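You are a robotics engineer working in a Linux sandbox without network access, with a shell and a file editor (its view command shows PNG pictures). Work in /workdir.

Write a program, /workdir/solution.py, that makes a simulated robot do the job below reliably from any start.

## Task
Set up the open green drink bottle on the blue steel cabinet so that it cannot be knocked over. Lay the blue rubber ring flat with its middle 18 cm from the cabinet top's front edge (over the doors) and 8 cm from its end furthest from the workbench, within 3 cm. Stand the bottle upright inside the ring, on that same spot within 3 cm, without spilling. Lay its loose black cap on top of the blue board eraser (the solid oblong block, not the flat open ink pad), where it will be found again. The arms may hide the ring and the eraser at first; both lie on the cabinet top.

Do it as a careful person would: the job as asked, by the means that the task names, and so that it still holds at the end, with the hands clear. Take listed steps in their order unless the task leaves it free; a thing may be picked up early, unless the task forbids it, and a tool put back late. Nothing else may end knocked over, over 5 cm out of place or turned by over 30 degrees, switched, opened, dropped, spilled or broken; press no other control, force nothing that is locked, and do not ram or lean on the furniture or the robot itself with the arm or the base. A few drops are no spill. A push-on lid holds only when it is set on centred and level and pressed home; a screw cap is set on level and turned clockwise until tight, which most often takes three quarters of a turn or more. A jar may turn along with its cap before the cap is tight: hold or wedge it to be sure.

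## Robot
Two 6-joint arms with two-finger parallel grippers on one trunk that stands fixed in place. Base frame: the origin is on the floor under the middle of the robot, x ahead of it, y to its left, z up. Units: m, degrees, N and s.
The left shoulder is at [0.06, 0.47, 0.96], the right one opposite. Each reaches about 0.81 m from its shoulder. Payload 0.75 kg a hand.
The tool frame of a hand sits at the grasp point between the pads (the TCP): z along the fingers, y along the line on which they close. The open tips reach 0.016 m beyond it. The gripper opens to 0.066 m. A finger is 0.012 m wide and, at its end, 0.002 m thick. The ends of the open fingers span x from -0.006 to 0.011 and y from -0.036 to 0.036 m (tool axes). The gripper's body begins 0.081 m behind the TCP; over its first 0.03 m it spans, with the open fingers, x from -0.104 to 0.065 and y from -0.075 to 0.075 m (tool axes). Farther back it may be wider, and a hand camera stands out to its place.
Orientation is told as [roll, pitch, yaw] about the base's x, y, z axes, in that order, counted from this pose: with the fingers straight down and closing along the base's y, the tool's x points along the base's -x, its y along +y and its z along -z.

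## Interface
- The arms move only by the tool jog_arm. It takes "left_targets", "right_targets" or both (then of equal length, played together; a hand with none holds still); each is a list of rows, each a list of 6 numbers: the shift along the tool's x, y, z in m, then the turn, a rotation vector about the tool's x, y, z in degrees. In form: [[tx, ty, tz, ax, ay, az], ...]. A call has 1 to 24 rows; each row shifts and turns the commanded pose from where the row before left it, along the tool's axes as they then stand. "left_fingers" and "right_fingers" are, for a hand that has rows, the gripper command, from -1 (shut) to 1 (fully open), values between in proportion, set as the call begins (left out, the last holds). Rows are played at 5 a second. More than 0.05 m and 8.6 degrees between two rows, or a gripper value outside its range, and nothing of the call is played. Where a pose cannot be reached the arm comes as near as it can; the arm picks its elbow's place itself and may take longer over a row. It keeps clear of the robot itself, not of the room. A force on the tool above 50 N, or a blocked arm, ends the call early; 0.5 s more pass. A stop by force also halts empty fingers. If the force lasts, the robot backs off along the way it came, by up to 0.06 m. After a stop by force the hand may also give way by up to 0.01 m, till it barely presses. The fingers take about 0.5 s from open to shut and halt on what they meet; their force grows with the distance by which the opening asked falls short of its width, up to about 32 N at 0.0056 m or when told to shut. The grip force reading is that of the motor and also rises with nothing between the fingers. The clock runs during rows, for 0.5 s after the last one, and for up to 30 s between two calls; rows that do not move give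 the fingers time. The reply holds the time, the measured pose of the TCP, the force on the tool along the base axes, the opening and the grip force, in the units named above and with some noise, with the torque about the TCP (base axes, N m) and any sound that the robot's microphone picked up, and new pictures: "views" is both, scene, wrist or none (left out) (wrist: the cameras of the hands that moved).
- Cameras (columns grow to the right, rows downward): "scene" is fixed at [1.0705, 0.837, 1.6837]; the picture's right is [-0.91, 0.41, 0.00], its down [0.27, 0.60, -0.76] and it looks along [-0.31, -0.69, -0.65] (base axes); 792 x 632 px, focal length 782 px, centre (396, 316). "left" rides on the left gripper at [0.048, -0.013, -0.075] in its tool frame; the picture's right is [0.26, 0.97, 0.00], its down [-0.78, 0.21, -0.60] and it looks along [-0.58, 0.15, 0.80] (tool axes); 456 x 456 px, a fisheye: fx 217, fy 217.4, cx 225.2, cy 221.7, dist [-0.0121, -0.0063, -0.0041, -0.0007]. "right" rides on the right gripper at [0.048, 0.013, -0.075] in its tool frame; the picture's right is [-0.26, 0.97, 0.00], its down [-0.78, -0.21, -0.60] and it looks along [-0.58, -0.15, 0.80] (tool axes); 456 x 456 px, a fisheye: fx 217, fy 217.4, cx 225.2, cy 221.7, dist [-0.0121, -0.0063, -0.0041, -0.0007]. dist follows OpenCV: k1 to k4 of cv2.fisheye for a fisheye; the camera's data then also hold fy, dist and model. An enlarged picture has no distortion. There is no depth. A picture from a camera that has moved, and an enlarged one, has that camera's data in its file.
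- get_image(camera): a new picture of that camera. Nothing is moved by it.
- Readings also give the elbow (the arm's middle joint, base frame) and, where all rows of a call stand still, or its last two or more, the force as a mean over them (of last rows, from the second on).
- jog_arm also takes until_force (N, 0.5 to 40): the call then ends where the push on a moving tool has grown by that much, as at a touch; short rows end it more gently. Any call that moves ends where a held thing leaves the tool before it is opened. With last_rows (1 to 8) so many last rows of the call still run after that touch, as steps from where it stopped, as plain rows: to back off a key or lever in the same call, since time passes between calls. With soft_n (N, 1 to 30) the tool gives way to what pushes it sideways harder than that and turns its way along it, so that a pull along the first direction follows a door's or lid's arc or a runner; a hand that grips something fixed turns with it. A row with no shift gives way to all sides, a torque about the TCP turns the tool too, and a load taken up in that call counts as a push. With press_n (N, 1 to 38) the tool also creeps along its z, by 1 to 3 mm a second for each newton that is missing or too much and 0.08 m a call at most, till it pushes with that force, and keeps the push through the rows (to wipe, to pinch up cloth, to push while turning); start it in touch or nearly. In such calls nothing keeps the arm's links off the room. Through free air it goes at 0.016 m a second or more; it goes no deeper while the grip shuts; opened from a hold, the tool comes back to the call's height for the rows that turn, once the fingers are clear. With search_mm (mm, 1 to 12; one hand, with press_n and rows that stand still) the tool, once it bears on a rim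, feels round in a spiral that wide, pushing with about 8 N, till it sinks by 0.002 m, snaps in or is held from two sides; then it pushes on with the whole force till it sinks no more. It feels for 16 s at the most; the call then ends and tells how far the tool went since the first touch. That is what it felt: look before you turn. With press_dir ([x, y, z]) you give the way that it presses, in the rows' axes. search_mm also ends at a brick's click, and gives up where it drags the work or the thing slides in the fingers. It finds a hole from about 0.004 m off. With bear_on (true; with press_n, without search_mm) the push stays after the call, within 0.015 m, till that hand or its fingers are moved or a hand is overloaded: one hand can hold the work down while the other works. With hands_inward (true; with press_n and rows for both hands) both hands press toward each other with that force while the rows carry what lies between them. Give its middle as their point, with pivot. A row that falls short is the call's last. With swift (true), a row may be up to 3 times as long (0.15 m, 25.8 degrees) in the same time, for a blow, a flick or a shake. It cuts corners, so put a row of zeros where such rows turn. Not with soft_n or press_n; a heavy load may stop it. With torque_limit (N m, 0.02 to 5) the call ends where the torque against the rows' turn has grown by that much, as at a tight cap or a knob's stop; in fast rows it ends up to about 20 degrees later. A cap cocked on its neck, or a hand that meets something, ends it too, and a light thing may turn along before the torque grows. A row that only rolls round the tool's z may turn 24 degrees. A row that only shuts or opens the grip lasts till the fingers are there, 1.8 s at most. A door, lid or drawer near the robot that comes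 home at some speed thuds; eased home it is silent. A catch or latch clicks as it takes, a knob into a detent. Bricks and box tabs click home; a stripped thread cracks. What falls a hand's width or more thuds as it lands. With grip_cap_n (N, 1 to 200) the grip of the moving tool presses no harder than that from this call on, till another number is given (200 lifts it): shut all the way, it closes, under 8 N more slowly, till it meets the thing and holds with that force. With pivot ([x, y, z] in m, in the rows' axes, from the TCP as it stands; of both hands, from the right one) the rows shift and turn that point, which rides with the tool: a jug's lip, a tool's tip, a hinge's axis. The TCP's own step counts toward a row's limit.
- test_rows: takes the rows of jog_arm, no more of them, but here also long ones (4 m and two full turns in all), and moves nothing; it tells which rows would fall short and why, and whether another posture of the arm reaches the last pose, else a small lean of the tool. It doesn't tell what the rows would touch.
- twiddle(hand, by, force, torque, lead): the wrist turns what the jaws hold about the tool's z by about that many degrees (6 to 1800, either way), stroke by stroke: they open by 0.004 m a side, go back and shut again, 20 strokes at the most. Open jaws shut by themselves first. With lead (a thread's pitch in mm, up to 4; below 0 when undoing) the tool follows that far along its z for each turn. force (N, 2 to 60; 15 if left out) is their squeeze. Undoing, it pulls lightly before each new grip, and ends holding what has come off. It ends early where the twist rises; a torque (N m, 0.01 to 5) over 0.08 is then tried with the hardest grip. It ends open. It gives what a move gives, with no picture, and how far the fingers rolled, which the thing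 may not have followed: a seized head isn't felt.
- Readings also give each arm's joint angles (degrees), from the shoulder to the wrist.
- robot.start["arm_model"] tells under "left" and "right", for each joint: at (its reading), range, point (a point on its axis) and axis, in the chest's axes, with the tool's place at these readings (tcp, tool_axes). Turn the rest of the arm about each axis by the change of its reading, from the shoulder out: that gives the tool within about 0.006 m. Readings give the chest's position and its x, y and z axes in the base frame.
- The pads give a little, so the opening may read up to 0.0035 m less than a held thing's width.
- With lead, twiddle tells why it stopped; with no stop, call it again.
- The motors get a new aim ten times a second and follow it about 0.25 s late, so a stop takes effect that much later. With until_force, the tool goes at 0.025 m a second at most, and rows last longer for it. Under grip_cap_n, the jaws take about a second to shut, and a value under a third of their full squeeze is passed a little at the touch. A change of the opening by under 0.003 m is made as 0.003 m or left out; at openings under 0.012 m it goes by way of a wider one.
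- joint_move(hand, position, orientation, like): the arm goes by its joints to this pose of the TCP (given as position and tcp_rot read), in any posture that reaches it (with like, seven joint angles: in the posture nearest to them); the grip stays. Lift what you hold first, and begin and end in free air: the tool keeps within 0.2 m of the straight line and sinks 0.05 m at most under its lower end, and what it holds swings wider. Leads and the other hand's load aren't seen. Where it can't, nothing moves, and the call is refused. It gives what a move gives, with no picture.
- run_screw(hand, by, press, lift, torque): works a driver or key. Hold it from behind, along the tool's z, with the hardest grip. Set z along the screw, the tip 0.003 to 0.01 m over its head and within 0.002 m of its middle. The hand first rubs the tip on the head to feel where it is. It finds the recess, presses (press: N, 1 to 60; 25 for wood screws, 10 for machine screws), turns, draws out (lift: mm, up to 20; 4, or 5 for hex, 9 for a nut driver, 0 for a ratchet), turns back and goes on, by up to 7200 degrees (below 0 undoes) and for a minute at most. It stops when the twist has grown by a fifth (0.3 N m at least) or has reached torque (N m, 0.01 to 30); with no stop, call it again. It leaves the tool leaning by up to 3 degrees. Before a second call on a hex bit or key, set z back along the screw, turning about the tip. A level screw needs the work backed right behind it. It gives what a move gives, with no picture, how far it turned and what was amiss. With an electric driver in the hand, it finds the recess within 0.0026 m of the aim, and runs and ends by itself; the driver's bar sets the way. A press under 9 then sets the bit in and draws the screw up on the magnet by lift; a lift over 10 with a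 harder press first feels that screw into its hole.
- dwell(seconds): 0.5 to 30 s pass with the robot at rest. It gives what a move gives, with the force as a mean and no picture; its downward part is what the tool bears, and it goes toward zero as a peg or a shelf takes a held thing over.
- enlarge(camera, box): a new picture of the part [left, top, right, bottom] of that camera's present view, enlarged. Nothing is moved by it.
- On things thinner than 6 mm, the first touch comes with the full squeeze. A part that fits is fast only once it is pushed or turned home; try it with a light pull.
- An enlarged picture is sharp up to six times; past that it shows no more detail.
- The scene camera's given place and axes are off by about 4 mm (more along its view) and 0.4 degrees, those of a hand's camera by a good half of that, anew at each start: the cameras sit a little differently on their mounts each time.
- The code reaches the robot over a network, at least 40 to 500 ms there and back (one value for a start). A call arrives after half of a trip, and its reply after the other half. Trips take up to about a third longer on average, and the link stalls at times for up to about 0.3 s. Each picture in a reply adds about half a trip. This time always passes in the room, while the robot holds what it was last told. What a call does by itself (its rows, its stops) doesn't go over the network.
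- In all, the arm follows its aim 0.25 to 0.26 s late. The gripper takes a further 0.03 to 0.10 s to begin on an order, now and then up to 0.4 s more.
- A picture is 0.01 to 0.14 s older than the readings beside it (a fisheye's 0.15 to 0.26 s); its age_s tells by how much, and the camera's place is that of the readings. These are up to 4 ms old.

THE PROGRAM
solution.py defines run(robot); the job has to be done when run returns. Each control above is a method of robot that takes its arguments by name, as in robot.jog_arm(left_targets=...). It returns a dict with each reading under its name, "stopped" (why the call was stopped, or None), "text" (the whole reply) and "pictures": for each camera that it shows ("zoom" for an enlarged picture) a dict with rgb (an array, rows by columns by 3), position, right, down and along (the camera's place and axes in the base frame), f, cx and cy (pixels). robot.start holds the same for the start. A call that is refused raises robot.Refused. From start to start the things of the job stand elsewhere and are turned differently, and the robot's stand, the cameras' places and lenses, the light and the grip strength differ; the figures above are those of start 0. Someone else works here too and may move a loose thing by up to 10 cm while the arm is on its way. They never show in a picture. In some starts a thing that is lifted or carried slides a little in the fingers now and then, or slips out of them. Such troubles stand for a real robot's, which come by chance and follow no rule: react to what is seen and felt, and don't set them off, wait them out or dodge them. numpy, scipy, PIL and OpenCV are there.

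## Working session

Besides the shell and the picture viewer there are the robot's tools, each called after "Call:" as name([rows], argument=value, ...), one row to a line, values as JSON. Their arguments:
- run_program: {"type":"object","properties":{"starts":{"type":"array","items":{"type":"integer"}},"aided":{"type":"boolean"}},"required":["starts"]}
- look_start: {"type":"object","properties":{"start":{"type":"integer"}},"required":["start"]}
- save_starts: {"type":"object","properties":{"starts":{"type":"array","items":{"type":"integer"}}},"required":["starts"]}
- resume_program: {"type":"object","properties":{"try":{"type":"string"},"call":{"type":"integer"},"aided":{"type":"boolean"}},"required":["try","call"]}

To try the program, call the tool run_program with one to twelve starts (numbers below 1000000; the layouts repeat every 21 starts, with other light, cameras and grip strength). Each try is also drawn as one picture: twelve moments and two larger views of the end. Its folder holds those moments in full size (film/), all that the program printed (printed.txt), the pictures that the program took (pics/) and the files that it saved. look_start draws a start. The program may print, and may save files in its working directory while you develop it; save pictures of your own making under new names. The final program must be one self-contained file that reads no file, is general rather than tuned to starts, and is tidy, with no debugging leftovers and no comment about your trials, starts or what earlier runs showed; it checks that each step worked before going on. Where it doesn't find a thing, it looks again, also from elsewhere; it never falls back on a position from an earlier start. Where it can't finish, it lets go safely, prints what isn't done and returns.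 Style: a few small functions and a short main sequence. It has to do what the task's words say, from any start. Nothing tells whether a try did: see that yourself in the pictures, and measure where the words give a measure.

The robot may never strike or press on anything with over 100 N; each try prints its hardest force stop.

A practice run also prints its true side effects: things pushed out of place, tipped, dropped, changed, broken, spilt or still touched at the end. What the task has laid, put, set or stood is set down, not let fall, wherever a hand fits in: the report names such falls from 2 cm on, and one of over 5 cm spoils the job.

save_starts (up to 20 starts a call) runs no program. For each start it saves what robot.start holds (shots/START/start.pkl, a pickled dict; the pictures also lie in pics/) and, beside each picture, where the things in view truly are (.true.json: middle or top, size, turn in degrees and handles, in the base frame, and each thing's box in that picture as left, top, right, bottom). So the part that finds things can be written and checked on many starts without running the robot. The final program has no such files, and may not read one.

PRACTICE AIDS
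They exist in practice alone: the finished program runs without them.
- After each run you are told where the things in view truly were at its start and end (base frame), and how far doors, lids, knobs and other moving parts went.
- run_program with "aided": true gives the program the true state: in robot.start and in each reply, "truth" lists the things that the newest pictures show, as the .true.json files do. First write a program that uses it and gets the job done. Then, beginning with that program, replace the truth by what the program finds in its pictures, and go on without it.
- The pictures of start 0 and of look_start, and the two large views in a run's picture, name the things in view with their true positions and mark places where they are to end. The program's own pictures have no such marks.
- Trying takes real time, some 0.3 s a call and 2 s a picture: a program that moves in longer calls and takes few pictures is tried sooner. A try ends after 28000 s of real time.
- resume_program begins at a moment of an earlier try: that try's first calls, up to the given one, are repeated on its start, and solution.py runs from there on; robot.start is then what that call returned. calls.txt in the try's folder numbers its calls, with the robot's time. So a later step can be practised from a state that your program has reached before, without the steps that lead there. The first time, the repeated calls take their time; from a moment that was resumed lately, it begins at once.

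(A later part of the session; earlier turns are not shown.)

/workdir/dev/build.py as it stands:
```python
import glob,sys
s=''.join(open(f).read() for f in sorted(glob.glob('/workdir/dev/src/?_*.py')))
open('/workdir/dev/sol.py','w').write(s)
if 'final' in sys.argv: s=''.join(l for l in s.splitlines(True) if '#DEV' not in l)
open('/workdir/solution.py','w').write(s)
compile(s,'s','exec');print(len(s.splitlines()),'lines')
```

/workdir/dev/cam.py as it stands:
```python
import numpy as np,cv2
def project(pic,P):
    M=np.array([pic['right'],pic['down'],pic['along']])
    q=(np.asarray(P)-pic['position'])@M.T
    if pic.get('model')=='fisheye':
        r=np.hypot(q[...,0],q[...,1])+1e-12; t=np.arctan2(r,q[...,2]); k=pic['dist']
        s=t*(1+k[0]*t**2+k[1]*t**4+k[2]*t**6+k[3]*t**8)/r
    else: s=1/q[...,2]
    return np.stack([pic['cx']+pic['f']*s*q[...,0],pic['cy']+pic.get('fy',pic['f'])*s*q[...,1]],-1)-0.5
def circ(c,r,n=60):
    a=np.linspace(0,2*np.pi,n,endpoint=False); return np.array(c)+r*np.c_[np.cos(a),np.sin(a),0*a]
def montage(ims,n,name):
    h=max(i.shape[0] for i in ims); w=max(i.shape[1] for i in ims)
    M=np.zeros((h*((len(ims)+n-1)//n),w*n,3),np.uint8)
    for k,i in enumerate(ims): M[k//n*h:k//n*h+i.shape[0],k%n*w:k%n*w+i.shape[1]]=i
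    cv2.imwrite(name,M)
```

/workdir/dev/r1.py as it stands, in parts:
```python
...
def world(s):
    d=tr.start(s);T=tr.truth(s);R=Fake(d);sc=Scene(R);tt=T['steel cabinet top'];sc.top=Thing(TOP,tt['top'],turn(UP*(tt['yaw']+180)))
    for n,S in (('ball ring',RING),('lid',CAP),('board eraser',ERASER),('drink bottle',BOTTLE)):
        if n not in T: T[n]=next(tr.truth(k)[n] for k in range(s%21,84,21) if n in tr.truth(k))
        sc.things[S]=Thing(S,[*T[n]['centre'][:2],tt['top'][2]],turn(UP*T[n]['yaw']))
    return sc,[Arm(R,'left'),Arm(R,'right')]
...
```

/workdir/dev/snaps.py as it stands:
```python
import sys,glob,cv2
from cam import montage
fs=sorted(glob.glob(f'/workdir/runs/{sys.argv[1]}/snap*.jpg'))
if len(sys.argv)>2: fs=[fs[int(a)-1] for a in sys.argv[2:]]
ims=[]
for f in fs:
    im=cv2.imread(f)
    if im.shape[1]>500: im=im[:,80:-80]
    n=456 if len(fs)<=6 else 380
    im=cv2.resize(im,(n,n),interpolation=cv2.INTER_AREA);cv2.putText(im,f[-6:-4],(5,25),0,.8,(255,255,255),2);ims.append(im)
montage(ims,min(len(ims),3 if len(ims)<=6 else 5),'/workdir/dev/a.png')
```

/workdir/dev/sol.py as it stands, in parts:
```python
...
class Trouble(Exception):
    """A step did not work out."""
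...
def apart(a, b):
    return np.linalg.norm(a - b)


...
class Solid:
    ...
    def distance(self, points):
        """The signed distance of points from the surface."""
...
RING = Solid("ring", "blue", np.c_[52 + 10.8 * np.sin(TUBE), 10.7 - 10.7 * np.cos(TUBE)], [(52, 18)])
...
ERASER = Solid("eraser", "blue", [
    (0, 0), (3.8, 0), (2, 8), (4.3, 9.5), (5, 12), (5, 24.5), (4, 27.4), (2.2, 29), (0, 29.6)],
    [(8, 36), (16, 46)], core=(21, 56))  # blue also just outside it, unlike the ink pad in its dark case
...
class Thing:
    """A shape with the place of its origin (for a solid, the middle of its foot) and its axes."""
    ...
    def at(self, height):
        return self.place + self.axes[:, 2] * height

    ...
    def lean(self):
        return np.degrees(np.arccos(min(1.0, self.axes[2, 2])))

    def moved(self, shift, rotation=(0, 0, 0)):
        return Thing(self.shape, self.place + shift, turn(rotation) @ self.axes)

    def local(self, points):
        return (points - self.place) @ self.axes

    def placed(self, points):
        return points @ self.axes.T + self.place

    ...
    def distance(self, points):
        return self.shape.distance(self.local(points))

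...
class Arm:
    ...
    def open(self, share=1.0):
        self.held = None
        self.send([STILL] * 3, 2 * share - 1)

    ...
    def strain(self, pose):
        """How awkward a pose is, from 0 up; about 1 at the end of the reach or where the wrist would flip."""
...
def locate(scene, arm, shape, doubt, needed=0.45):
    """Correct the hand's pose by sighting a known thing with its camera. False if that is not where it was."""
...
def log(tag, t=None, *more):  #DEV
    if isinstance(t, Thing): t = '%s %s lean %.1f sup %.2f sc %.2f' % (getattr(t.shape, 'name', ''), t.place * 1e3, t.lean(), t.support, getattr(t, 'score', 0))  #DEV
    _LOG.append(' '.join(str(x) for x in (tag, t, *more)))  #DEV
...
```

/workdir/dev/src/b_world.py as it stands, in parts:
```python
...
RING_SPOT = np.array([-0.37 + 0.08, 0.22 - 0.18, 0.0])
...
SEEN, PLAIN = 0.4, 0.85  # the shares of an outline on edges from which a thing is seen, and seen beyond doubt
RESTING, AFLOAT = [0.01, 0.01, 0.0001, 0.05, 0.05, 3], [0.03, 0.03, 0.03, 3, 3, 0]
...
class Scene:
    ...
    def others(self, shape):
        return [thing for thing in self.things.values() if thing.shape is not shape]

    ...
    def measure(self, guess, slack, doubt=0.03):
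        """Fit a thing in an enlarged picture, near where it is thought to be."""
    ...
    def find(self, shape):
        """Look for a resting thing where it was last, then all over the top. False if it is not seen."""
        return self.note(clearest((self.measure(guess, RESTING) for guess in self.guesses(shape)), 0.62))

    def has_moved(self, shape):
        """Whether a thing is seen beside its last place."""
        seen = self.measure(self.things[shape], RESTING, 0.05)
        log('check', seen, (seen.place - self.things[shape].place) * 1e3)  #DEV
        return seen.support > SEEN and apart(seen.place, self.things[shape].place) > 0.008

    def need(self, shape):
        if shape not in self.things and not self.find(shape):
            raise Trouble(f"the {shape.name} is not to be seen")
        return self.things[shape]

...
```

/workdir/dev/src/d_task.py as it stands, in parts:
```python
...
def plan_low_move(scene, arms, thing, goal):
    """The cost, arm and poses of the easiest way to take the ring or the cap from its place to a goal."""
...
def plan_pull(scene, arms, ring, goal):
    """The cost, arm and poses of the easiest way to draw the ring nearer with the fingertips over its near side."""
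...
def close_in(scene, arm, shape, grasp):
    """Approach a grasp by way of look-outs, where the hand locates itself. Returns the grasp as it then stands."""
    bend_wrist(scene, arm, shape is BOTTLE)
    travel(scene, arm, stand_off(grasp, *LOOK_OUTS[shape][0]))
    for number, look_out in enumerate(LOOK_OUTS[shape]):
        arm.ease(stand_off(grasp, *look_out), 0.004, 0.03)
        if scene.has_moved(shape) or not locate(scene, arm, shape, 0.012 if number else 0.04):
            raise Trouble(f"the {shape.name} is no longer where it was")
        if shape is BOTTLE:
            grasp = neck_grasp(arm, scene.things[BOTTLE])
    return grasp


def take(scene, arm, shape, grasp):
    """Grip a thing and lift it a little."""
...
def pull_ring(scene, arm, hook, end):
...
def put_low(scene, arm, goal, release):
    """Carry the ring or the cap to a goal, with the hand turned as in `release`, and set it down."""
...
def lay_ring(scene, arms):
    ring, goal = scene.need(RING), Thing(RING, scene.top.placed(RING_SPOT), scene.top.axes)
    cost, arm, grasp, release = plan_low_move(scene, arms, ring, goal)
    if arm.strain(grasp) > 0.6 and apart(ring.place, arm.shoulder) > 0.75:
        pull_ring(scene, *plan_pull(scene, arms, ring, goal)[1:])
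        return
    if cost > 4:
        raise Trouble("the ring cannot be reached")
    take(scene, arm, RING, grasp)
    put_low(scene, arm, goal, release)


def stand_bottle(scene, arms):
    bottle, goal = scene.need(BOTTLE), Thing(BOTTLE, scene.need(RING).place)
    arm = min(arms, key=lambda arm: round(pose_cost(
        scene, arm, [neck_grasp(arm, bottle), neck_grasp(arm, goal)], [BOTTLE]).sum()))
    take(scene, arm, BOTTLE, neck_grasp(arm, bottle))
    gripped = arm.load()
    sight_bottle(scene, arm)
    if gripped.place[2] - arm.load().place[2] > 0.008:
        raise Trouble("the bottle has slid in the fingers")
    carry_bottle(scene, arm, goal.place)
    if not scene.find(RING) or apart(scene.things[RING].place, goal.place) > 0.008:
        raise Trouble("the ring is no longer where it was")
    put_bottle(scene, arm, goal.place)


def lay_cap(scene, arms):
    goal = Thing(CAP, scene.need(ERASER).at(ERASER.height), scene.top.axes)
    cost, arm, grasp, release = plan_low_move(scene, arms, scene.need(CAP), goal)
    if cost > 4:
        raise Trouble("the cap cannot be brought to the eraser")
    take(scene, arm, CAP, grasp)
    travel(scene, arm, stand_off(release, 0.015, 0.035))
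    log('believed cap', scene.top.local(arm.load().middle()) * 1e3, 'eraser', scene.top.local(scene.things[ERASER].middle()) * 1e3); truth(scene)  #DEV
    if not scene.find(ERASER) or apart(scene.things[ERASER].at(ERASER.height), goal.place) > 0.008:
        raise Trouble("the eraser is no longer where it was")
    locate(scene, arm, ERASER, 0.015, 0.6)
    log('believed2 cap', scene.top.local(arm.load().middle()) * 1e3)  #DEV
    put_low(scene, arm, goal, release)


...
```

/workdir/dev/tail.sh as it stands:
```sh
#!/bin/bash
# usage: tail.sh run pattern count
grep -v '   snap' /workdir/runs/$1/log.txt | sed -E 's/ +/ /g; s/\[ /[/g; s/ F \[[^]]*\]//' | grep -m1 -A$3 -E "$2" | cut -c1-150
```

```bash
cd /workdir/dev && python3 - <<'EOF'
p='src/b_world.py';s=open(p).read()
old=s[s.index("    def has_moved"):s.index("    def need")]
new='''    def recheck(self, shape):
        """Whether a thing is still "there", is "moved" or is "unseen"."""
        seen = self.measure(self.things[shape], RESTING, 0.05)
        log('check', seen, (seen.place - self.things[shape].place) * 1e3)  #DEV
        if seen.support < SEEN:
            return "unseen"
        return "moved" if apart(seen.place, self.things[shape].place) > 0.008 else "there"

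'''
s=s.replace(old,new);open(p,'w').write(s)
p='src/d_task.py';s=open(p).read()
s=s.replace("if scene.has_moved(shape) or","if scene.recheck(shape) == \"moved\" or")
s=s.replace("if not scene.find(RING) or apart(scene.things[RING].place, goal.place) > 0.008:","if scene.recheck(RING) != \"there\":")
s=s.replace("""    if not scene.find(ERASER) or apart(scene.things[ERASER].at(ERASER.height), goal.place) > 0.008:
        raise Trouble("the eraser is no longer where it was")
    locate(scene, arm, ERASER, 0.015, 0.6)
""","""    state = scene.recheck(ERASER)
    if state == "moved" or not (locate(scene, arm, ERASER, 0.015, 0.6) or state == "there"):
        raise Trouble("the eraser is no longer where it was")
""")
open(p,'w').write(s)
EOF
python3 build.py; python3 rep.py 011; python3 rep.py 012
cat > r2.py <<'EOF'
from r1 import *
def one(s):
    rng=np.random.default_rng(s);sc,arms=world(s);arms=arms[::-1];r=sc.things[RING];o=[];goal=Thing(RING,sc.top.placed(RING_SPOT))
    while len(o)<6:
        a=rng.uniform(0,7);q=r.moved(np.array([np.cos(a),np.sin(a),0])*rng.uniform(.05,.1));l=sc.top.local(q.place)
        if abs(l[0])>.37-.05 or abs(l[1])>.22-.065 or min(t.distance(q.at(.01)[None])[0] for t in sc.others(RING))<.065: continue
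        sc.things[RING]=q;t0=time.time();c,arm,g,rel=plan_low_move(sc,arms,q,goal)
        t='%d %s d%.3f %s cost %.2f strain %.2f tilt %.0f %.1fs'%(s,l[:2]*1e3,apart(q.place,arm.shoulder),arm.side[0],c,arm.strain(g),180-g.lean(),time.time()-t0)
        if arm.strain(g)>.3:
            c2,a2,h,e=plan_pull(sc,arms,q,goal);t+=' | pull %s %.2f strain %.2f tilt %.0f by %s'%(a2.side[0],c2,a2.strain(h),180-h.lean(),(e.place-h.place)@sc.top.axes*1e3)
        o.append((c,t))
    return o
if __name__=='__main__':
    R=sorted(sum(Pool(2).map(one,list(range(20))+[22,33,34,40]),[]))[::-1]
    for r in R[:45]:print(r[1])
EOF
time python3 r2.py
```

```text
1105 lines
4 | B72 C70 E77 G71 R79 b92 c10 e65 h87 r75 | plan r0.01 l0.64 | worst 0.84 | gap 22 52 58 | sh 17 tw 3.5 | lean 2.2 | troubles 0
5 | B81 C88 E97 G53 R77 b65 c19 e51 h77 r64 | plan r0.02 l0.00 | worst 0.00 | gap 20 51 58 | sh 27 tw 4.7 | lean 1.5 | troubles 0
7 | B69 C79 E98 G69 R82 b91 c10 e54 h86 r80 | plan r0.00 l0.50 | worst 0.16 | gap 21 52 59 | sh 19 tw 4.2 | lean 1.4 | troubles 0
8 | B85 C85 E65 G35 R78 b80 c24 e26 h77 r69 | plan r0.01 l1.19 | worst 0.65 | gap 22 52 59 | sh 27 tw 3.1 | lean 1.6 | troubles 0
10 | B80 C83 E83 G18 R25 b82 c13 e57 h69 r4 | plan r0.05 r0.00 l0.05 | worst 0.01 | gap 22 51 59 | sh 15 tw 5.2 | lean 5.0 | troubles 1
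11 | B83 C89 E90 G50 R22 b81 c24 e59 h80 r12 | plan r0.01 r0.00 l0.00 | worst 0.00 | gap 24 52 59 | sh 24 tw 3.7 | lean 5.5 | troubles 1
12 | B81 C82 E73 G66 R77 b77 c12 e58 h81 r64 | plan r0.41 l0.34 | worst 0.34 | gap 23 52 59 | sh 23 tw 7.8 | lean 2.7 | troubles 0
13 | B75 C70 E60 G35 R9 b76 c8 e41 h80 r7 | plan r0.05 r0.05 r0.05 r0.05 r0.03 l0.53 l0.36 | worst 0.33 | gap 23 52 58 58 | sh 30 tw 11.9 | lean 3.0 | troubles 5
14 | B80 C86 E84 G74 R81 b58 c12 e64 h81 r82 | plan r0.01 l0.06 | worst 0.58 | gap 22 51 59 | sh 17 tw 2.6 | lean 6.2 | troubles 0
15 | b85 e33 | plan  | worst 0.00 | gap  | sh 0 tw 0.0 | lean 0.0 | troubles 9
16 | B75 C75 E86 G64 R76 b87 c23 e55 h80 r80 | plan r0.00 l0.01 | worst 0.06 | gap 21 51 51 51 59 | sh 16 tw 2.9 | lean 5.9 | troubles 2
17 | B80 C75 E32 G31 R19 b84 c15 e68 h79 r10 | plan r0.00 r0.13 l0.00 l0.00 l0.00 l0.00 l0.00 | worst 0.07 | gap 22 52 59 59 58 59 59 | sh 27 tw 12.4 | lean 3.6 | troubles 6
18 | B81 C83 E85 G19 R33 b91 c13 e57 h80 r13 | plan r0.00 r0.10 l0.00 | worst 0.09 | gap 22 52 59 | sh 19 tw 4.1 | lean 4.5 | troubles 1
19 | B81 C83 E75 G61 R74 b90 c15 e58 h77 r69 | plan r0.03 l0.19 | worst 0.17 | gap 23 52 59 | sh 23 tw 7.0 | lean 5.7 | troubles 0
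12 [-178.9 -134.4] d0.844 l cost 112.46 strain 105.46 tilt 57 0.6s | pull r 6.68 strain 3.65 tilt 67 by [-96.6  92.6   0. ]
13 [-118.2  -83.1] d0.826 r cost 43.92 strain 42.95 tilt 57 0.6s | pull r 2.01 strain 0.55 tilt 61 by [-79.3  70.4   0. ]
33 [-210.4 -137.2] d0.824 r cost 40.34 strain 39.02 tilt 57 0.6s | pull r 1.84 strain 0.41 tilt 61 by [-74.1  72.8   0. ]
12 [-215.8 -154. ] d0.823 r cost 38.74 strain 37.46 tilt 57 0.6s | pull r 1.94 strain 0.36 tilt 61 by [-72.   73.8   0. ]
13 [-132.1 -124.8] d0.822 r cost 34.78 strain 33.94 tilt 57 0.6s | pull r 1.74 strain 0.64 tilt 59 by [-72.5  71.7   0. ]
33 [-212.9 -131.1] d0.820 r cost 32.19 strain 31.06 tilt 57 0.6s | pull r 1.51 strain 0.51 tilt 59 by [-71.8  69.6   0. ]
34 [-140.2 -126.3] d0.815 r cost 22.11 strain 21.48 tilt 57 0.6s | pull r 1.31 strain 0.46 tilt 57 by [-67.   66.8   0. ]
22 [-233.5 -127.6] d0.812 l cost 20.52 strain 17.00 tilt 57 0.6s | pull r 1.60 strain 0.50 tilt 59 by [-70.3  73.5   0. ]
33 [-223.3 -141.2] d0.813 r cost 20.25 strain 19.27 tilt 57 0.5s | pull r 1.15 strain 0.35 tilt 57 by [-65.4  65.4   0. ]
34 [-148.3 -137.5] d0.810 r cost 15.97 strain 15.38 tilt 57 0.6s | pull r 1.07 strain 0.18 tilt 57 by [-62.6  64.4   0. ]
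34 [-144.6 -115.8] d0.808 r cost 13.80 strain 13.21 tilt 57 0.5s | pull r 0.97 strain 0.11 tilt 57 by [-62.8  61.2   0. ]
22 [-231.5 -119.4] d0.804 l cost 12.59 strain 9.21 tilt 57 0.6s | pull r 1.56 strain 0.47 tilt 59 by [-70.8  72.5   0. ]
13 [-157.6 -142.7] d0.802 r cost 9.17 strain 8.59 tilt 57 0.6s | pull r 0.88 strain 0.11 tilt 55 by [-70.2  42.8   0. ]
17 [-194.8  -85.4] d0.800 r cost 8.20 strain 7.71 tilt 57 0.6s | pull r 0.67 strain 0.09 tilt 55 by [-73.7  32.2   0. ]
22 [-220.7 -110.6] d0.796 l cost 7.52 strain 4.50 tilt 57 0.5s | pull r 2.12 strain 0.36 tilt 63 by [-77.6  77.2   0. ]
19 [-240.8 -143.6] d0.797 r cost 7.40 strain 5.82 tilt 57 0.6s | pull r 0.75 strain 0.03 tilt 55 by [-63.1  43.7   0. ]
40 [-241.  -133.4] d0.793 r cost 5.39 strain 4.28 tilt 57 0.6s | pull r 0.69 strain 0.07 tilt 53 by [-60.7  40.9   0. ]
40 [-229.5  -92.3] d0.792 r cost 4.10 strain 3.62 tilt 57 0.6s | pull r 0.56 strain 0.05 tilt 53 by [-61.6  36.9   0. ]
6 [-206.6 -137.7] d0.790 r cost 3.78 strain 3.24 tilt 57 0.5s | pull r 0.68 strain 0.04 tilt 53 by [-59.8  37.1   0. ]
6 [-197.1 -103.3] d0.790 r cost 3.71 strain 3.23 tilt 57 0.6s | pull r 0.60 strain 0.03 tilt 53 by [-61.4  34.3   0. ]
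1 [-203.   -77.3] d0.764 l cost 2.99 strain 0.50 tilt 51 0.6s | pull r 3.00 strain 1.48 tilt 63 by [-87.8  80.    0. ]
1 [-229.8  -85. ] d0.770 l cost 2.84 strain 0.13 tilt 57 0.6s
9 [-231.6 -118.7] d0.789 r cost 2.73 strain 2.18 tilt 57 0.6s | pull r 0.60 strain 0.01 tilt 53 by [-57.6  37.6   0. ]
40 [-224.6  -49. ] d0.786 r cost 2.35 strain 1.86 tilt 57 0.6s | pull r 0.40 strain 0.00 tilt 53 by [-58.3  30.7   0. ]
16 [-213.8 -112.1] d0.774 l cost 2.28 strain 0.33 tilt 57 0.6s | pull r 0.62 strain 0.02 tilt 53 by [-65.1  31.9   0. ]
1 [-245.1  -56. ] d0.740 l cost 2.25 strain 0.01 tilt 51 0.6s
19 [-250.8 -127.5] d0.782 r cost 1.97 strain 1.17 tilt 57 0.5s | pull r 0.61 strain 0.01 tilt 51 by [-51.5  34.5   0. ]
40 [-242.4 -104.4] d0.783 r cost 1.76 strain 1.28 tilt 57 0.6s | pull r 0.54 strain 0.02 tilt 51 by [-53.4  33.4   0. ]
40 [-252.8 -127.9] d0.780 r cost 1.73 strain 0.92 tilt 57 0.6s | pull r 0.60 strain 0.01 tilt 51 by [-50.   33.6   0. ]
14 [-209.7  -63.4] d0.782 r cost 1.61 strain 1.12 tilt 57 0.6s | pull r 0.44 strain 0.01 tilt 51 by [-54.6  28.7   0. ]
6 [-209.9 -112.3] d0.780 r cost 1.48 strain 0.94 tilt 57 0.5s | pull r 0.58 strain 0.01 tilt 51 by [-52.2  30.2   0. ]
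33 [-264.7 -148.7] d0.775 r cost 1.25 strain 0.32 tilt 57 0.5s | pull r 0.69 strain 0.01 tilt 49 by [-46.8  28.5   0. ]
16 [-227.  -117.6] d0.781 r cost 1.19 strain 0.64 tilt 57 0.5s | pull r 0.58 strain 0.02 tilt 49 by [-54.2  27.2   0. ]
5 [-220.8 -138. ] d0.770 r cost 0.82 strain 0.11 tilt 57 0.6s
9 [-261.5 -140.7] d0.768 r cost 0.81 strain 0.04 tilt 57 0.6s
11 [-205.3  -68. ] d0.776 r cost 0.75 strain 0.26 tilt 57 0.6s
11 [-228.  -124.6] d0.764 r cost 0.63 strain 0.06 tilt 57 0.6s
11 [-211.2  -75.5] d0.771 r cost 0.57 strain 0.09 tilt 57 0.6s
14 [-281.1 -152.5] d0.739 r cost 0.55 strain 0.13 tilt 51 0.5s
7 [-230.1 -121.5] d0.764 r cost 0.53 strain 0.13 tilt 54 0.6s
14 [-238.3 -106.6] d0.765 r cost 0.53 strain 0.04 tilt 57 0.6s
8 [-225.7  -85.6] d0.767 r cost 0.52 strain 0.04 tilt 57 0.6s
9 [-285.7 -151.8] d0.749 r cost 0.49 strain 0.01 tilt 51 0.6s
13 [-196.9 -130. ] d0.761 r cost 0.48 strain 0.07 tilt 54 0.5s
6 [-236.3 -125.3] d0.758 r cost 0.43 strain 0.05 tilt 54 0.6s
real	0m42.507s
user	1m23.069s
sys	0m0.135s
```

```bash
cd /workdir/dev && python3 - <<'EOF'
p='src/d_task.py';s=open(p).read()
old=s[s.index("    if arm.strain(grasp) > 0.6"):s.index("def stand_bottle")]
new='''    pull_cost, *pull = plan_pull(scene, arms, ring, goal) if cost > 1 else [np.inf]
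    if pull: log('pull', pull_cost, pull[0].side, 180 - pull[1].lean())  #DEV
    if pull_cost < min(cost, 15):
        pull_ring(scene, *pull)
    elif cost < 4:
        take(scene, arm, RING, grasp)
        put_low(scene, arm, goal, release)
    else:
        raise Trouble("the ring cannot be reached")


'''
s=s.replace(old,new);open(p,'w').write(s)
EOF
python3 build.py
```

```text
1107 lines
```

Call:
run_program(starts=[1,13,15,16,17,58,78], aided=true)

```text
start 1: the program ran to its end; ended at 197 s after 140 calls; force stops 0; side effects: none; picture: runs/013_start1/film.png
truly, at the start (base frame, m): ball ring middle [0.652, -0.019, 0.905], turned 142.0 degrees; steel cabinet top top [0.768, 0.271, 0.894], turned -128.0 degrees; drink bottle middle [0.428, 0.119, 0.988], turned 119.0 degrees; lid middle [0.495, 0.218, 0.902], turned 142.0 degrees; board eraser middle [0.691, 0.183, 0.909], turned -45.0 degrees
truly, at the end (base frame, m): ball ring middle [0.561, 0.068, 0.905], turned 157.0 degrees; steel cabinet top top [0.768, 0.271, 0.894], turned -128.0 degrees; drink bottle middle [0.56, 0.071, 0.988], turned 108.0 degrees; lid middle [0.689, 0.181, 0.932], turned 147.0 degrees; board eraser middle [0.689, 0.184, 0.909], turned -45.0 degrees
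Done.

start 13: the program ran to its end; ended at 301 s after 237 calls; force stops 0; side effects: none; picture: runs/013_start13/film.png
truly, at the start (base frame, m): ball ring middle [0.708, -0.141, 0.911], turned 33.0 degrees; steel cabinet top top [0.831, 0.048, 0.9], turned -141.0 degrees; drink bottle middle [0.451, -0.012, 0.994], turned -52.0 degrees; lid middle [0.553, 0.058, 0.908], turned 129.0 degrees; board eraser middle [0.714, 0.098, 0.915], turned 53.0 degrees
truly, at the end (base frame, m): ball ring middle [0.578, -0.102, 0.911], turned 75.0 degrees; steel cabinet top top [0.831, 0.048, 0.9], turned -141.0 degrees; drink bottle middle [0.58, -0.1, 0.994], turned -68.0 degrees; lid middle [0.716, 0.098, 0.938], turned 123.0 degrees; board eraser middle [0.715, 0.098, 0.915], turned 53.0 degrees
truly, parts that move: right steel cabinet door turns from 0 (shut) to 105 (open) degrees: 0 at the start, 0 to 0 on the way, 0 at the end
Trouble: the ring is no longer where it was
Done.

start 15: the program ran to its end; ended at 200 s after 158 calls; force stops 0; side effects: none; picture: runs/013_start15/film.png
truly, at the start (base frame, m): ball ring middle [0.632, -0.086, 0.903], turned -50.0 degrees; steel cabinet top top [0.748, 0.205, 0.893], turned -130.0 degrees; drink bottle middle [0.394, 0.053, 0.987], turned -44.0 degrees; lid middle [0.474, 0.159, 0.901], turned 140.0 degrees; board eraser middle [0.639, 0.109, 0.908], turned -13.0 degrees
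truly, at the end (base frame, m): ball ring middle [0.524, 0.015, 0.903], turned 12.0 degrees; steel cabinet top top [0.748, 0.205, 0.893], turned -130.0 degrees; drink bottle middle [0.523, 0.014, 0.987], turned -55.0 degrees; lid middle [0.642, 0.108, 0.931], turned 130.0 degrees; board eraser middle [0.639, 0.109, 0.908], turned -13.0 degrees
Trouble: the ring is no longer where it was
Done.

start 16: the program ran to its end; ended at 256 s after 159 calls; force stops 0; side effects: none; picture: runs/013_start16/film.png
truly, at the start (base frame, m): ball ring middle [0.593, -0.026, 0.903], turned 46.0 degrees; steel cabinet top top [0.739, 0.25, 0.893], turned -131.0 degrees; drink bottle middle [0.394, 0.142, 0.986], turned -55.0 degrees; lid middle [0.463, 0.212, 0.9], turned 139.0 degrees; board eraser middle [0.686, 0.148, 0.907], turned 144.0 degrees
truly, at the end (base frame, m): ball ring middle [0.516, 0.065, 0.903], turned 92.0 degrees; steel cabinet top top [0.739, 0.25, 0.893], turned -131.0 degrees; drink bottle middle [0.517, 0.067, 0.986], turned -67.0 degrees; lid middle [0.683, 0.147, 0.93], turned 123.0 degrees; board eraser middle [0.685, 0.145, 0.907], turned 144.0 degrees
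Trouble: the ring is no longer where it was
Done.

start 17: the program ran to its end; ended at 195 s after 142 calls; force stops 0; side effects: none; picture: runs/013_start17/film.png
truly, at the start (base frame, m): ball ring middle [0.628, -0.063, 0.914], turned 134.0 degrees; steel cabinet top top [0.792, 0.189, 0.903], turned -136.0 degrees; drink bottle middle [0.425, 0.088, 0.997], turned -45.0 degrees; lid middle [0.514, 0.176, 0.911], turned 134.0 degrees; board eraser middle [0.646, 0.202, 0.918], turned 160.0 degrees
truly, at the end (base frame, m): ball ring middle [0.558, 0.02, 0.914], turned 149.0 degrees; steel cabinet top top [0.792, 0.189, 0.903], turned -136.0 degrees; drink bottle middle [0.558, 0.019, 0.997], turned -57.0 degrees; lid middle [0.647, 0.2, 0.941], turned 141.0 degrees; board eraser middle [0.647, 0.201, 0.918], turned 160.0 degrees
Done.

start 58: the program ran to its end; ended at 236 s after 147 calls; force stops 0; side effects: none; picture: runs/013_start58/film.png
truly, at the start (base frame, m): ball ring middle [0.593, -0.026, 0.903], turned 46.0 degrees; steel cabinet top top [0.739, 0.25, 0.893], turned -131.0 degrees; drink bottle middle [0.394, 0.142, 0.986], turned -55.0 degrees; lid middle [0.463, 0.212, 0.9], turned 139.0 degrees; board eraser middle [0.686, 0.148, 0.907], turned 144.0 degrees
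truly, at the end (base frame, m): ball ring middle [0.52, 0.06, 0.903], turned 56.0 degrees; steel cabinet top top [0.739, 0.25, 0.893], turned -131.0 degrees; drink bottle middle [0.521, 0.06, 0.986], turned -67.0 degrees; lid middle [0.685, 0.147, 0.93], turned 160.0 degrees; board eraser middle [0.687, 0.147, 0.907], turned 144.0 degrees
Done.

start 78: the program ran to its end; ended at 299 s after 197 calls; force stops 0; side effects: none; picture: runs/013_start78/film.png
truly, at the start (base frame, m): ball ring middle [0.632, -0.086, 0.903], turned -50.0 degrees; steel cabinet top top [0.748, 0.205, 0.893], turned -130.0 degrees; drink bottle middle [0.394, 0.053, 0.987], turned -44.0 degrees; lid middle [0.474, 0.159, 0.901], turned 140.0 degrees; board eraser middle [0.639, 0.109, 0.908], turned -13.0 degrees
truly, at the end (base frame, m): ball ring middle [0.532, 0.006, 0.903], turned -7.0 degrees; steel cabinet top top [0.748, 0.205, 0.893], turned -130.0 degrees; drink bottle middle [0.532, 0.007, 0.987], turned -56.0 degrees; lid middle [0.638, 0.121, 0.931], turned 150.0 degrees; board eraser middle [0.637, 0.122, 0.908], turned -26.0 degrees
Trouble: the ring is no longer where it was
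Done.
```

```bash
cd /workdir/dev && python3 rep.py 013; ./tail.sh 013_start78 "plan cap" 60 | sed 's/truth ring.*lid/truth lid/'; ls ../runs/013_start78
```

```text
1 | B75 C85 E99 G61 R64 b82 c78 e95 h80 r71 | plan r0.13 l0.00 | worst 0.21 | gap 23 52 59 | sh 8 tw 3.2 | lean 0.9 | troubles 0
13 | B74 C70 E84 G26 R34 b75 c77 e93 h80 r63 | plan r0.05 r32.94 r22.96 r0.22 l0.56 | worst 0.06 | gap 23 52 58 | sh 32 tw 12.3 | lean 1.4 | troubles 1
15 | B77 C77 E84 G62 R33 b85 c80 e88 h88 r51 | plan r0.01 r0.78 l0.01 | worst 0.27 | gap 22 52 59 | sh 28 tw 4.7 | lean 0.8 | troubles 1
16 | B67 C76 E80 G67 R75 b89 c82 e90 h83 r77 | plan r0.00 r0.11 l0.01 | worst 0.41 | gap 23 52 58 | sh 16 tw 3.2 | lean 0.6 | troubles 1
17 | B67 C86 E92 G67 R73 b81 c87 e91 h81 r64 | plan r0.00 l0.00 | worst 0.01 | gap 22 52 59 | sh 16 tw 6.8 | lean 0.8 | troubles 0
58 | B69 C70 E74 G62 R80 b82 c80 e85 h82 r74 | plan r0.00 l0.03 | worst 0.04 | gap 22 51 59 | sh 9 tw 2.7 | lean 0.9 | troubles 0
78 | B79 C78 E63 G44 R38 b82 c72 e93 h77 r13 | plan r0.01 r0.73 r0.02 l0.00 | worst 1.88 | gap 23 22 52 59 | sh 57 tw 6.9 | lean 0.6 | troubles 1
plan cap left 0.00 [36. 0. 0.] [36. 0. 0.]
travel left [-365.8 432.2 263.1] [-365.8 432.2 263.1] [-212.3 234.4 80.6] [-212.3 234.4 80.6] worst 0.00
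 . 243.9 l n19 miss [-2.6 -0.6 0.2] at [433.7 194.8 971.3] q [36 3 0 111 -1 30 1] gap 66.0 
 . 245.1 l n2 miss [-2.6 -0.6 0.2] at [433.7 194.8 971.3] q [36 3 0 111 -1 30 1] gap 66.0 
check cap [478.3 164.8 890.4] lean 0.2 sup 0.75 sc 0.70 [-0. 0. -0.]
mount [-0.7 0.9 -3.2] 0.98
locate left cap moved [-6.2 -1.3 0.7] [0.2 1.4 2. ] sup 0.78 0.82 0.78
 shift [5.6 2.9 -1.7] twist [0.7 -1.2 2. ]
 . 248.9 l n4 miss [1.2 2.1 -0.8] at [439.5 191.3 950.2] q [37 6 0 112 -2 27 3] gap 66.0 
 . 250.7 l n5 miss [0.6 1. -1.9] at [443.4 184.7 928.9] q [37 9 0 112 -3 24 6] gap 66.0 
check cap [478.4 164.7 890.4] lean 0.2 sup 0.76 sc 0.70 [0. -0. -0.]
locate left cap moved [1.2 0.7 -0.6] [-0.4 0.3 -0.2] sup 0.70 0.70 0.82
 shift [4.2 2. -1.2] twist [0.1 -1.3 2.2]
 . 257.9 l n4 miss [-0.7 -0.5 -1. ] at [452.4 177.3 922.3] q [37 12 0 109 -3 25 6] gap 66.0 
 . 259.3 l n3 miss [-1. -1.1 -0.5] at [461.8 169.8 917.3] q [37 14 0 107 -3 24 6] gap 66.0 
 . 260.6 l n3 miss [-0. 0. -1.4] at [472.5 164. 910.8] q [37 17 0 104 -1 24 4] gap 66.0 
at grasp [0.9 -0. 1.2]
 truth lid [-211.4 180.3 8. ] t0 aser [-136.1 34.6 15. ] t0
 . 264.0 l n6 miss [1.1 -0.7 0.3] at [473.6 163.3 911.7] q [37 17 0 104 -1 24 4] gap 58.8 
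gap 0.0588
 . 265.8 l n5 miss [0.8 -0.4 -1.2] at [474.4 162.9 926.5] q [37 16 0 103 -1 27 3] gap 58.8 
travel left [-209.1 182.3 34.9] [-209.1 182.3 34.9] [-138. 52.4 85.3] [-138. 52.4 85.3] worst 0.00
 . 269.7 l n16 miss [0.3 -0.7 -2.4] at [620. 134.1 974.7] q [31 40 0 52 0 53 2] gap 58.2 
believed cap [-138.4 50.9 70.4] eraser [-135.5 35.6 14.8]
 truth lid [-139. 50.5 73. ] t3 aser [-136.1 34.6 15. ] t0
check eraser [638.6 128.2 890.7] lean 0.2 sup 0.77 sc 0.71 [0. -0. -0.]
locate left eraser moved [0.6 -1. 0.1] [-0.1 0.3 -0.5] sup 0.63 0.76 0.63
 shift [3.1 2.7 -1.3] twist [-0.4 -1.5 1.9]
believed2 cap [-138.4 52.2 70.3]
travel left [-138.4 53. 82.7] [-138.4 53. 82.7] [-135.3 36.3 71.7] [-135.3 36.3 71.7] worst 0.00
 . 277.7 l n7 miss [0.2 -1. -2.2] at [635.1 124.9 961.5] q [31 46 0 43 0 56 2] gap 58.1 
 . 279.2 l n4 miss [0.2 -0.7 -0.1] at [635.1 125.2 949.6] q [31 46 0 46 0 54 2] gap 58.1 
 . 281.6 l n8 miss [2.7 -1.7 4.4] at [637.6 124.2 940.1] q [31 46 0 47 0 51 1] gap 58.2 
 truth lid [-135.7 31. 38. ] t1 aser [-134.9 31.7 15. ] t1
 . 284.6 l n3 miss [3.2 -1.7 4.2] at [638.1 124.2 939.9] q [31 46 0 48 0 51 1] gap 66.0 
 . 288.0 l n13 miss [0.8 0.4 -1.1] at [604.5 145. 983.8] q [31 35 0 60 0 50 1] gap 66.0 
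travel left [-139.9 71.9 91.8] [-139.9 71.9 91.8] [-360.1 436.6 268.7] [-360.1 436.6 268.7] worst 0.00
 . 293.5 l n24 miss [23.5 -3.4 -7.5] at [206.3 203.7 1152.5] q [61 -16 0 90 0 95 -2] gap 66.0 
 . 294.9 l n3 miss [1.4 -0.5 1.4] at [184.2 206.6 1161.4] q [65 -17 0 89 0 98 0] gap 66.0 
 . 295.8 l n0 miss [0.7 -0.3 0. ] at [183.5 206.8 1160. ] q [65 -17 0 89 0 98 0] gap 66.0 
find bottle [535.5 12. 890.1] lean 0.2 sup 0.86 sc 0.00 [-290.7 41. 0. ]
find eraser [641.3 126.9 890.7] lean 0.2 sup 0.93 sc 0.50 [-134.8 32.7 0. ]
find ring [535.9 12. 890.2] lean 0.2 sup 0.66 sc 0.00 [-290.5 40.7 0. ]
find cap [641.8 125.6 920.3] lean 0.2 sup 0.73 sc 0.00 [-135.4 31.5 29.6]
 truth lid [-135.1 30.3 38. ] t0 aser [-134.9 31.7 15. ] t0
calls.txt
film
film.png
keep.pkl
log.txt
pics
printed.txt
snap01.jpg
snap02.jpg
snap03.jpg
snap04.jpg
snap05.jpg
snap06.jpg
snap07.jpg
snap08.jpg
snap09.jpg
snap10.jpg
snap11.jpg
snap12.jpg
snap13.jpg
snap14.jpg
snap15.jpg
snap16.jpg
snap17.jpg
snap18.jpg
snap19.jpg
snap20.jpg
snap21.jpg
snap22.jpg
snap23.jpg
snap24.jpg
snap25.jpg
snap26.jpg
snap27.jpg
solution.py
trace.pkl
```

```bash
cd /workdir/dev && grep -vE '^  \. ' ../runs/013_start78/log.txt | sed -E 's/ +/ /g; s/\[ /[/g; s/ttle .*aser/aser/' | grep -vE "find (bo|er|cap)" | head -48 | cut -c1-140; echo; grep -vE '^  \. ' ../runs/013_start13/log.txt | sed -E 's/ +/ /g; s/\[ /[/g; s/ttle .*aser/aser/' | grep -vE "find (bo|er|cap)|travel" | head -64 | cut -c1-140
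```

```text
find ring [635.8 -80.5 890.1] lean 0.2 sup 0.76 sc 0.51 [-298.1 -95.2 -0. ]
 truth ring [-297.5 -98.2 10. ] t0 aser [-143.6 21.8 15. ] t0
plan ring right 0.01 [42. -5.8 0. ] [42. 4.4 0. ]
travel right [-679. 173.9 263.9] [-679. 173.9 263.9] [-368.4 -118.3 79.5] [-368.4 -118.3 79.5] worst 0.00
check ring [689.2 -75. 890.2] lean 0.2 sup 0.27 sc 0.06 [53.4 5.4 0.1]
mount [-1.5 -0.2 3. ] 0.98
locate right ring moved [60.5 -10.6 16.3] [9.3 -5.6 4.4] sup 0.38 0.44 0.38
 snap 1
TROUBLE the ring is no longer where it was
travel right [-368. -117.6 77.7] [-368. -117.6 77.7] [-683.6 173.3 271.2] [-683.6 173.3 271.2] worst 0.00
find ring [492. 153.1 890.4] lean 0.2 sup 0.13 sc 0.16 [-209.7 164.5 -0. ]
travel right [-684.1 172.2 271.6] [-684.1 172.2 271.6] [-405.6 -15.5 240.6] [-405.6 -15.5 240.6] worst 0.01
locate right eraser moved [11.4 25.5 12.7] [-4.3 -4.4 -3.2] sup 0.63 0.63 0.80
 snap 2
 shift [18.8 -48.5 -22.2] twist [-6.9 0.7 0.3]
find ring [700.3 -113.8 890.1] lean 0.2 sup 0.45 sc 0.50 [-282.7 -166.2 -0. ]
 snap 3
travel right [-429.8 -59.1 214.5] [-429.8 -59.1 214.5] [-709. 127.9 249. ] [-709. 127.9 249. ] worst 0.00
 truth ring [-257.2 -157.1 10. ] t0 aser [-143.6 21.8 15. ] t0
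plan ring right 0.73 [48. 16.2 0.7] [48. 36.7 0. ]
travel right [-707.9 128.4 247.3] [-707.9 128.4 247.3] [-335.2 -112.9 78.8] [-335.2 -112.9 78.8] worst 0.00
check ring [700.3 -113.8 890.1] lean 0.2 sup 0.00 sc 0.00 [0. 0. 0.]
locate right ring moved [16.1 -9.2 -16. ] [3.5 0.8 4.3] sup 0.78 0.78 0.92
 snap 4
 shift [2.3 -27.4 -8. ] twist [-1.8 2.9 0.9]
check ring [700.3 -113.8 890.1] lean 0.2 sup 0.00 sc 0.00 [0. 0. 0.]
locate right ring moved [0.9 -2.4 -0.1] [-0.4 0.6 -2.1] sup 0.78 0.78 0.81
 snap 5
 shift [0.2 -27.1 -8.2] twist [-3.3 2.2 -0.6]
at grasp [1. 0.2 -1.3]
 snap 6
 snap 7
 truth ring [-257.2 -157.1 10. ] t0 aser [-143.6 21.8 15. ] t0
gap 0.0226
travel right [-284.5 -114.1 32.5] [-284.5 -114.1 32.5] [-322.2 80.7 41.8] [-322.2 80.7 41.8] worst 1.88
 snap 8
 snap 9
 truth ring [-263. 52.1 12. ] t1 aser [-136.1 34.6 15. ] t0
travel right [-352.1 60.9 62.7] [-352.1 60.9 62.7] [-704.3 155.9 263. ] [-704.3 155.9 263. ] worst 0.00
find ring [542.9 42.4 890.2] lean 0.2 sup 0.77 sc 0.33 [-262.6 54.7 0. ]
 truth ring [-263. 52.1 10. ] t0 aser [-136.1 34.6 15. ] t0
plan ring right 0.02 [45. -0.8 0. ] [45. 4.4 0. ]
travel right [-704.1 155.5 262.1] [-704.1 155.5 262.1] [-323.1 11.4 79.2] [-323.1 11.4 79.2] worst 0.00
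check ring [543. 42.3 890.2] lean 0.2 sup 0.71 sc 0.33 [0.1 -0.1 0. ]
locate right ring moved [-15.1 -22.7 3.6] [1.7 0.6 2.9] sup 0.89 0.89 0.92
 snap 10
 shift [12. -2.8 -10.2] twist [0. 2.9 0.2]
check ring [542.9 42.3 890.2] lean 0.2 sup 0.71 sc 0.33 [-0. -0.2 0. ]

find ring [712.7 -141.5 897.6] lean 0.2 sup 0.74 sc 0.73 [-214.8 -71.9 -0. ]
 truth ring [-214.5 -69.5 11. ] t0 aser [-59.5 112.5 15. ] t0
plan ring right 0.05 [45. -11. 2.2] [45. 4.7 0. ]
check ring [712.7 -141.4 897.6] lean 0.2 sup 0.70 sc 0.73 [-0.1 0.1 0. ]
mount [-0.7 2.1 0.2] 0.97
locate right ring moved [1.5 -5.3 3.7] [8.5 3.4 -6.4] sup 0.86 0.89 0.86
 snap 1
 shift [0.4 10.5 1.7] twist [1.8 -1.6 -10.8]
check ring [708.5 -144.6 897.6] lean 0.2 sup 0.02 sc 0.73 [-4.3 -3.1 0. ]
locate right ring moved [17.4 -4. 10.7] [-1.1 -2. -2.1] sup 0.26 0.26 0.34
 snap 2
TROUBLE the ring is no longer where it was
find ring [794.3 -97.3 897.9] lean 0.2 sup 0.63 sc 0.75 [-123.7 -88.9 0. ]
 truth ring [-123.7 -87.7 11. ] t0 aser [-59.5 112.5 15. ] t0
plan ring right 32.94 [57. -16.6 3216.6] [57. 14.6 0. ]
pull 1.456816646397522 right 63.0
check ring [794.3 -97.2 897.9] lean 0.2 sup 0.62 sc 0.75 [0. 0.1 0. ]
locate right ring moved [3.8 -7. 6.6] [0.3 -0.3 -2.7] sup 0.86 0.86 0.87
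 snap 3
 shift [-0.9 13.4 -4.1] twist [-0.4 -0.9 -12.3]
check ring [794.3 -97.2 897.9] lean 0.2 sup 0.59 sc 0.75 [0.1 0.1 0. ]
locate right ring moved [1.5 0.1 -2. ] [-0.1 -0.1 1.3] sup 0.85 0.85 0.93
 snap 4
 shift [-3. 14.6 -2. ] twist [0.7 -1. -11.6]
 snap 5
 snap 6
 truth ring [-123.7 -87.7 11. ] t0 aser [-59.5 112.5 15. ] t0
 snap 7
 snap 8
 truth ring [-131.7 -86.4 11. ] t0 aser [-59.5 112.5 15. ] t0
find ring [787.7 -101.5 897.9] lean 0.2 sup 0.63 sc 0.36 [-131.4 -88. 0. ]
 truth ring [-131.7 -86.4 11. ] t0 aser [-59.5 112.5 15. ] t0
plan ring right 22.96 [57. -16.6 2237.3] [57. 14.6 0. ]
pull 1.2735315202697863 right 59.0
check ring [787.7 -101.4 897.9] lean 0.2 sup 0.62 sc 0.36 [0. 0.1 0. ]
locate right ring moved [-2.2 0.4 1.1] [0.1 0.2 -0.5] sup 0.86 0.86 0.86
 snap 9
 shift [-0.6 13.5 -3.4] twist [0.3 -1. -12. ]
check ring [787.7 -101.4 897.9] lean 0.2 sup 0.62 sc 0.36 [0. 0.1 0. ]
locate right ring moved [1.1 1.6 -0.9] [0.1 -0.3 0.9] sup 0.86 0.86 0.92
 snap 10
 shift [-2.1 12.9 -2.2] twist [1.1 -0.9 -11.4]
 snap 11
 snap 12
 truth ring [-131.7 -86.4 11. ] t0 aser [-59.5 112.5 15. ] t0
 snap 13
 snap 14
 truth ring [-199.7 -95.6 11. ] t0 aser [-59.5 112.5 15. ] t0
find ring [740.9 -151.4 897.7] lean 0.2 sup 0.68 sc 0.73 [-199.1 -97.3 0. ]
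 truth ring [-199.7 -95.6 11. ] t0 aser [-59.5 112.5 15. ] t0
plan ring right 0.22 [51. -16.3 3.2] [51. 9.7 0. ]
check ring [740.9 -151.3 897.7] lean 0.2 sup 0.61 sc 0.73 [-0. 0.1 0. ]
locate right ring moved [-4.4 -0.7 -6.1] [-0.5 1.3 0.2] sup 0.86 0.90 0.86
 snap 15
 shift [0.6 13.2 2.5] twist [0.9 -2.2 -11. ]
check ring [741. -151.3 897.7] lean 0.2 sup 0.55 sc 0.73 [0. 0.1 0. ]
locate right ring moved [0. 1.5 0.5] [0.1 0.1 0.3] sup 0.84 0.87 0.84
 snap 16
 shift [0.2 11.8 2. ] twist [1.2 -2.2 -10.9]
at grasp [0.6 1.8 -0.2]
 snap 17
 snap 18
 truth ring [-199.7 -95.6 11. ] t0 aser [-59.5 112.5 15. ] t0
gap 0.0234
```

```bash
cd /workdir/dev && python3 snaps.py 013_start78 1 2 3 4 5 7; cp a.png b.png; python3 snaps.py 013_start13 5 6 7 8 11 12 13 14; grep -B4 -A8 "snap 5$" ../runs/013_start13/log.txt | grep '^  \. ' | cut -c1-140;  grep -B4 -A8 "snap 11$" ../runs/013_start13/log.txt | grep '^  \. '| cut -c1-140
```

```text
  . 65.0 r n3 miss [1.5 0.1 0.3] at [ 737.8 -141.   962.6] q [26 54  0 41  1 22 10] F [-1 -1  4] gap 20.3 
  . 66.2 r n3 miss [ 0.9  3.  -0.4] at [ 743.9 -135.9  951.9] q [26 58  0 36  2 24  9] F [-31 -15  -2] gap 20.3 
  . 67.4 r n3 miss [-0.9  1.5 -1.4] at [ 747.4 -135.2  940.6] q [25 60  0 35  5 23  6] F [-30 -12   0] gap 20.3 
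  . 70.4 r n12 miss [ 1.4  0.5 12.7] at [ 749.7 -136.2  934.7] q [25 60  0 37  7 20  4] F [23 11 11] gap 19.9 
  . 75.4 r n20 miss [ 0.3 -0.6  4.8] at [ 690.8 -226.   926.8] q [ 19  39   0  79  87   8 -79] F [ 16   6 -12] gap 20.3 
  . 78.2 r n9 miss [-0.3 -1.1  3.4] at [ 690.2 -226.5  977.4] q [ 19  34   0  76  47  11 -39] F [ 0  1 -7] gap 20.3 
  . 108.2 r n3 miss [ 1.1  0.3 -1.6] at [ 731.9 -144.9  960.2] q [25 54  0 41  4 27  8] F [-7 -3  1] gap 19.2 
  . 109.4 r n3 miss [-0.  -0.1 -0. ] at [ 737.  -141.8  951.2] q [25 57  0 37  4 28  7] F [-31 -14   0] gap 19.2 
  . 110.6 r n3 miss [-0.3  0.8  0.6] at [ 741.8 -137.6  942.8] q [25 60  0 32  5 30  7] F [-32 -16  -1] gap 19.2 
  . 113.7 r n13 miss [ 2.   1.2 12.6] at [ 744.1 -137.2  934.8] q [25 60  0 35  5 26  6] F [14  7 12] gap 19.2 
  . 118.5 r n19 miss [-0.8  3.7  2.9] at [ 687.7 -216.8  925.1] q [ 20  39   0  76  48  10 -40] F [20  5 -8] gap 19.2 
  . 121.3 r n9 miss [0.4 0.8 0.9] at [ 688.9 -219.7  975.1] q [ 19  35   0  72  29  16 -21] F [ 1  1 -9] gap 19.2 
```

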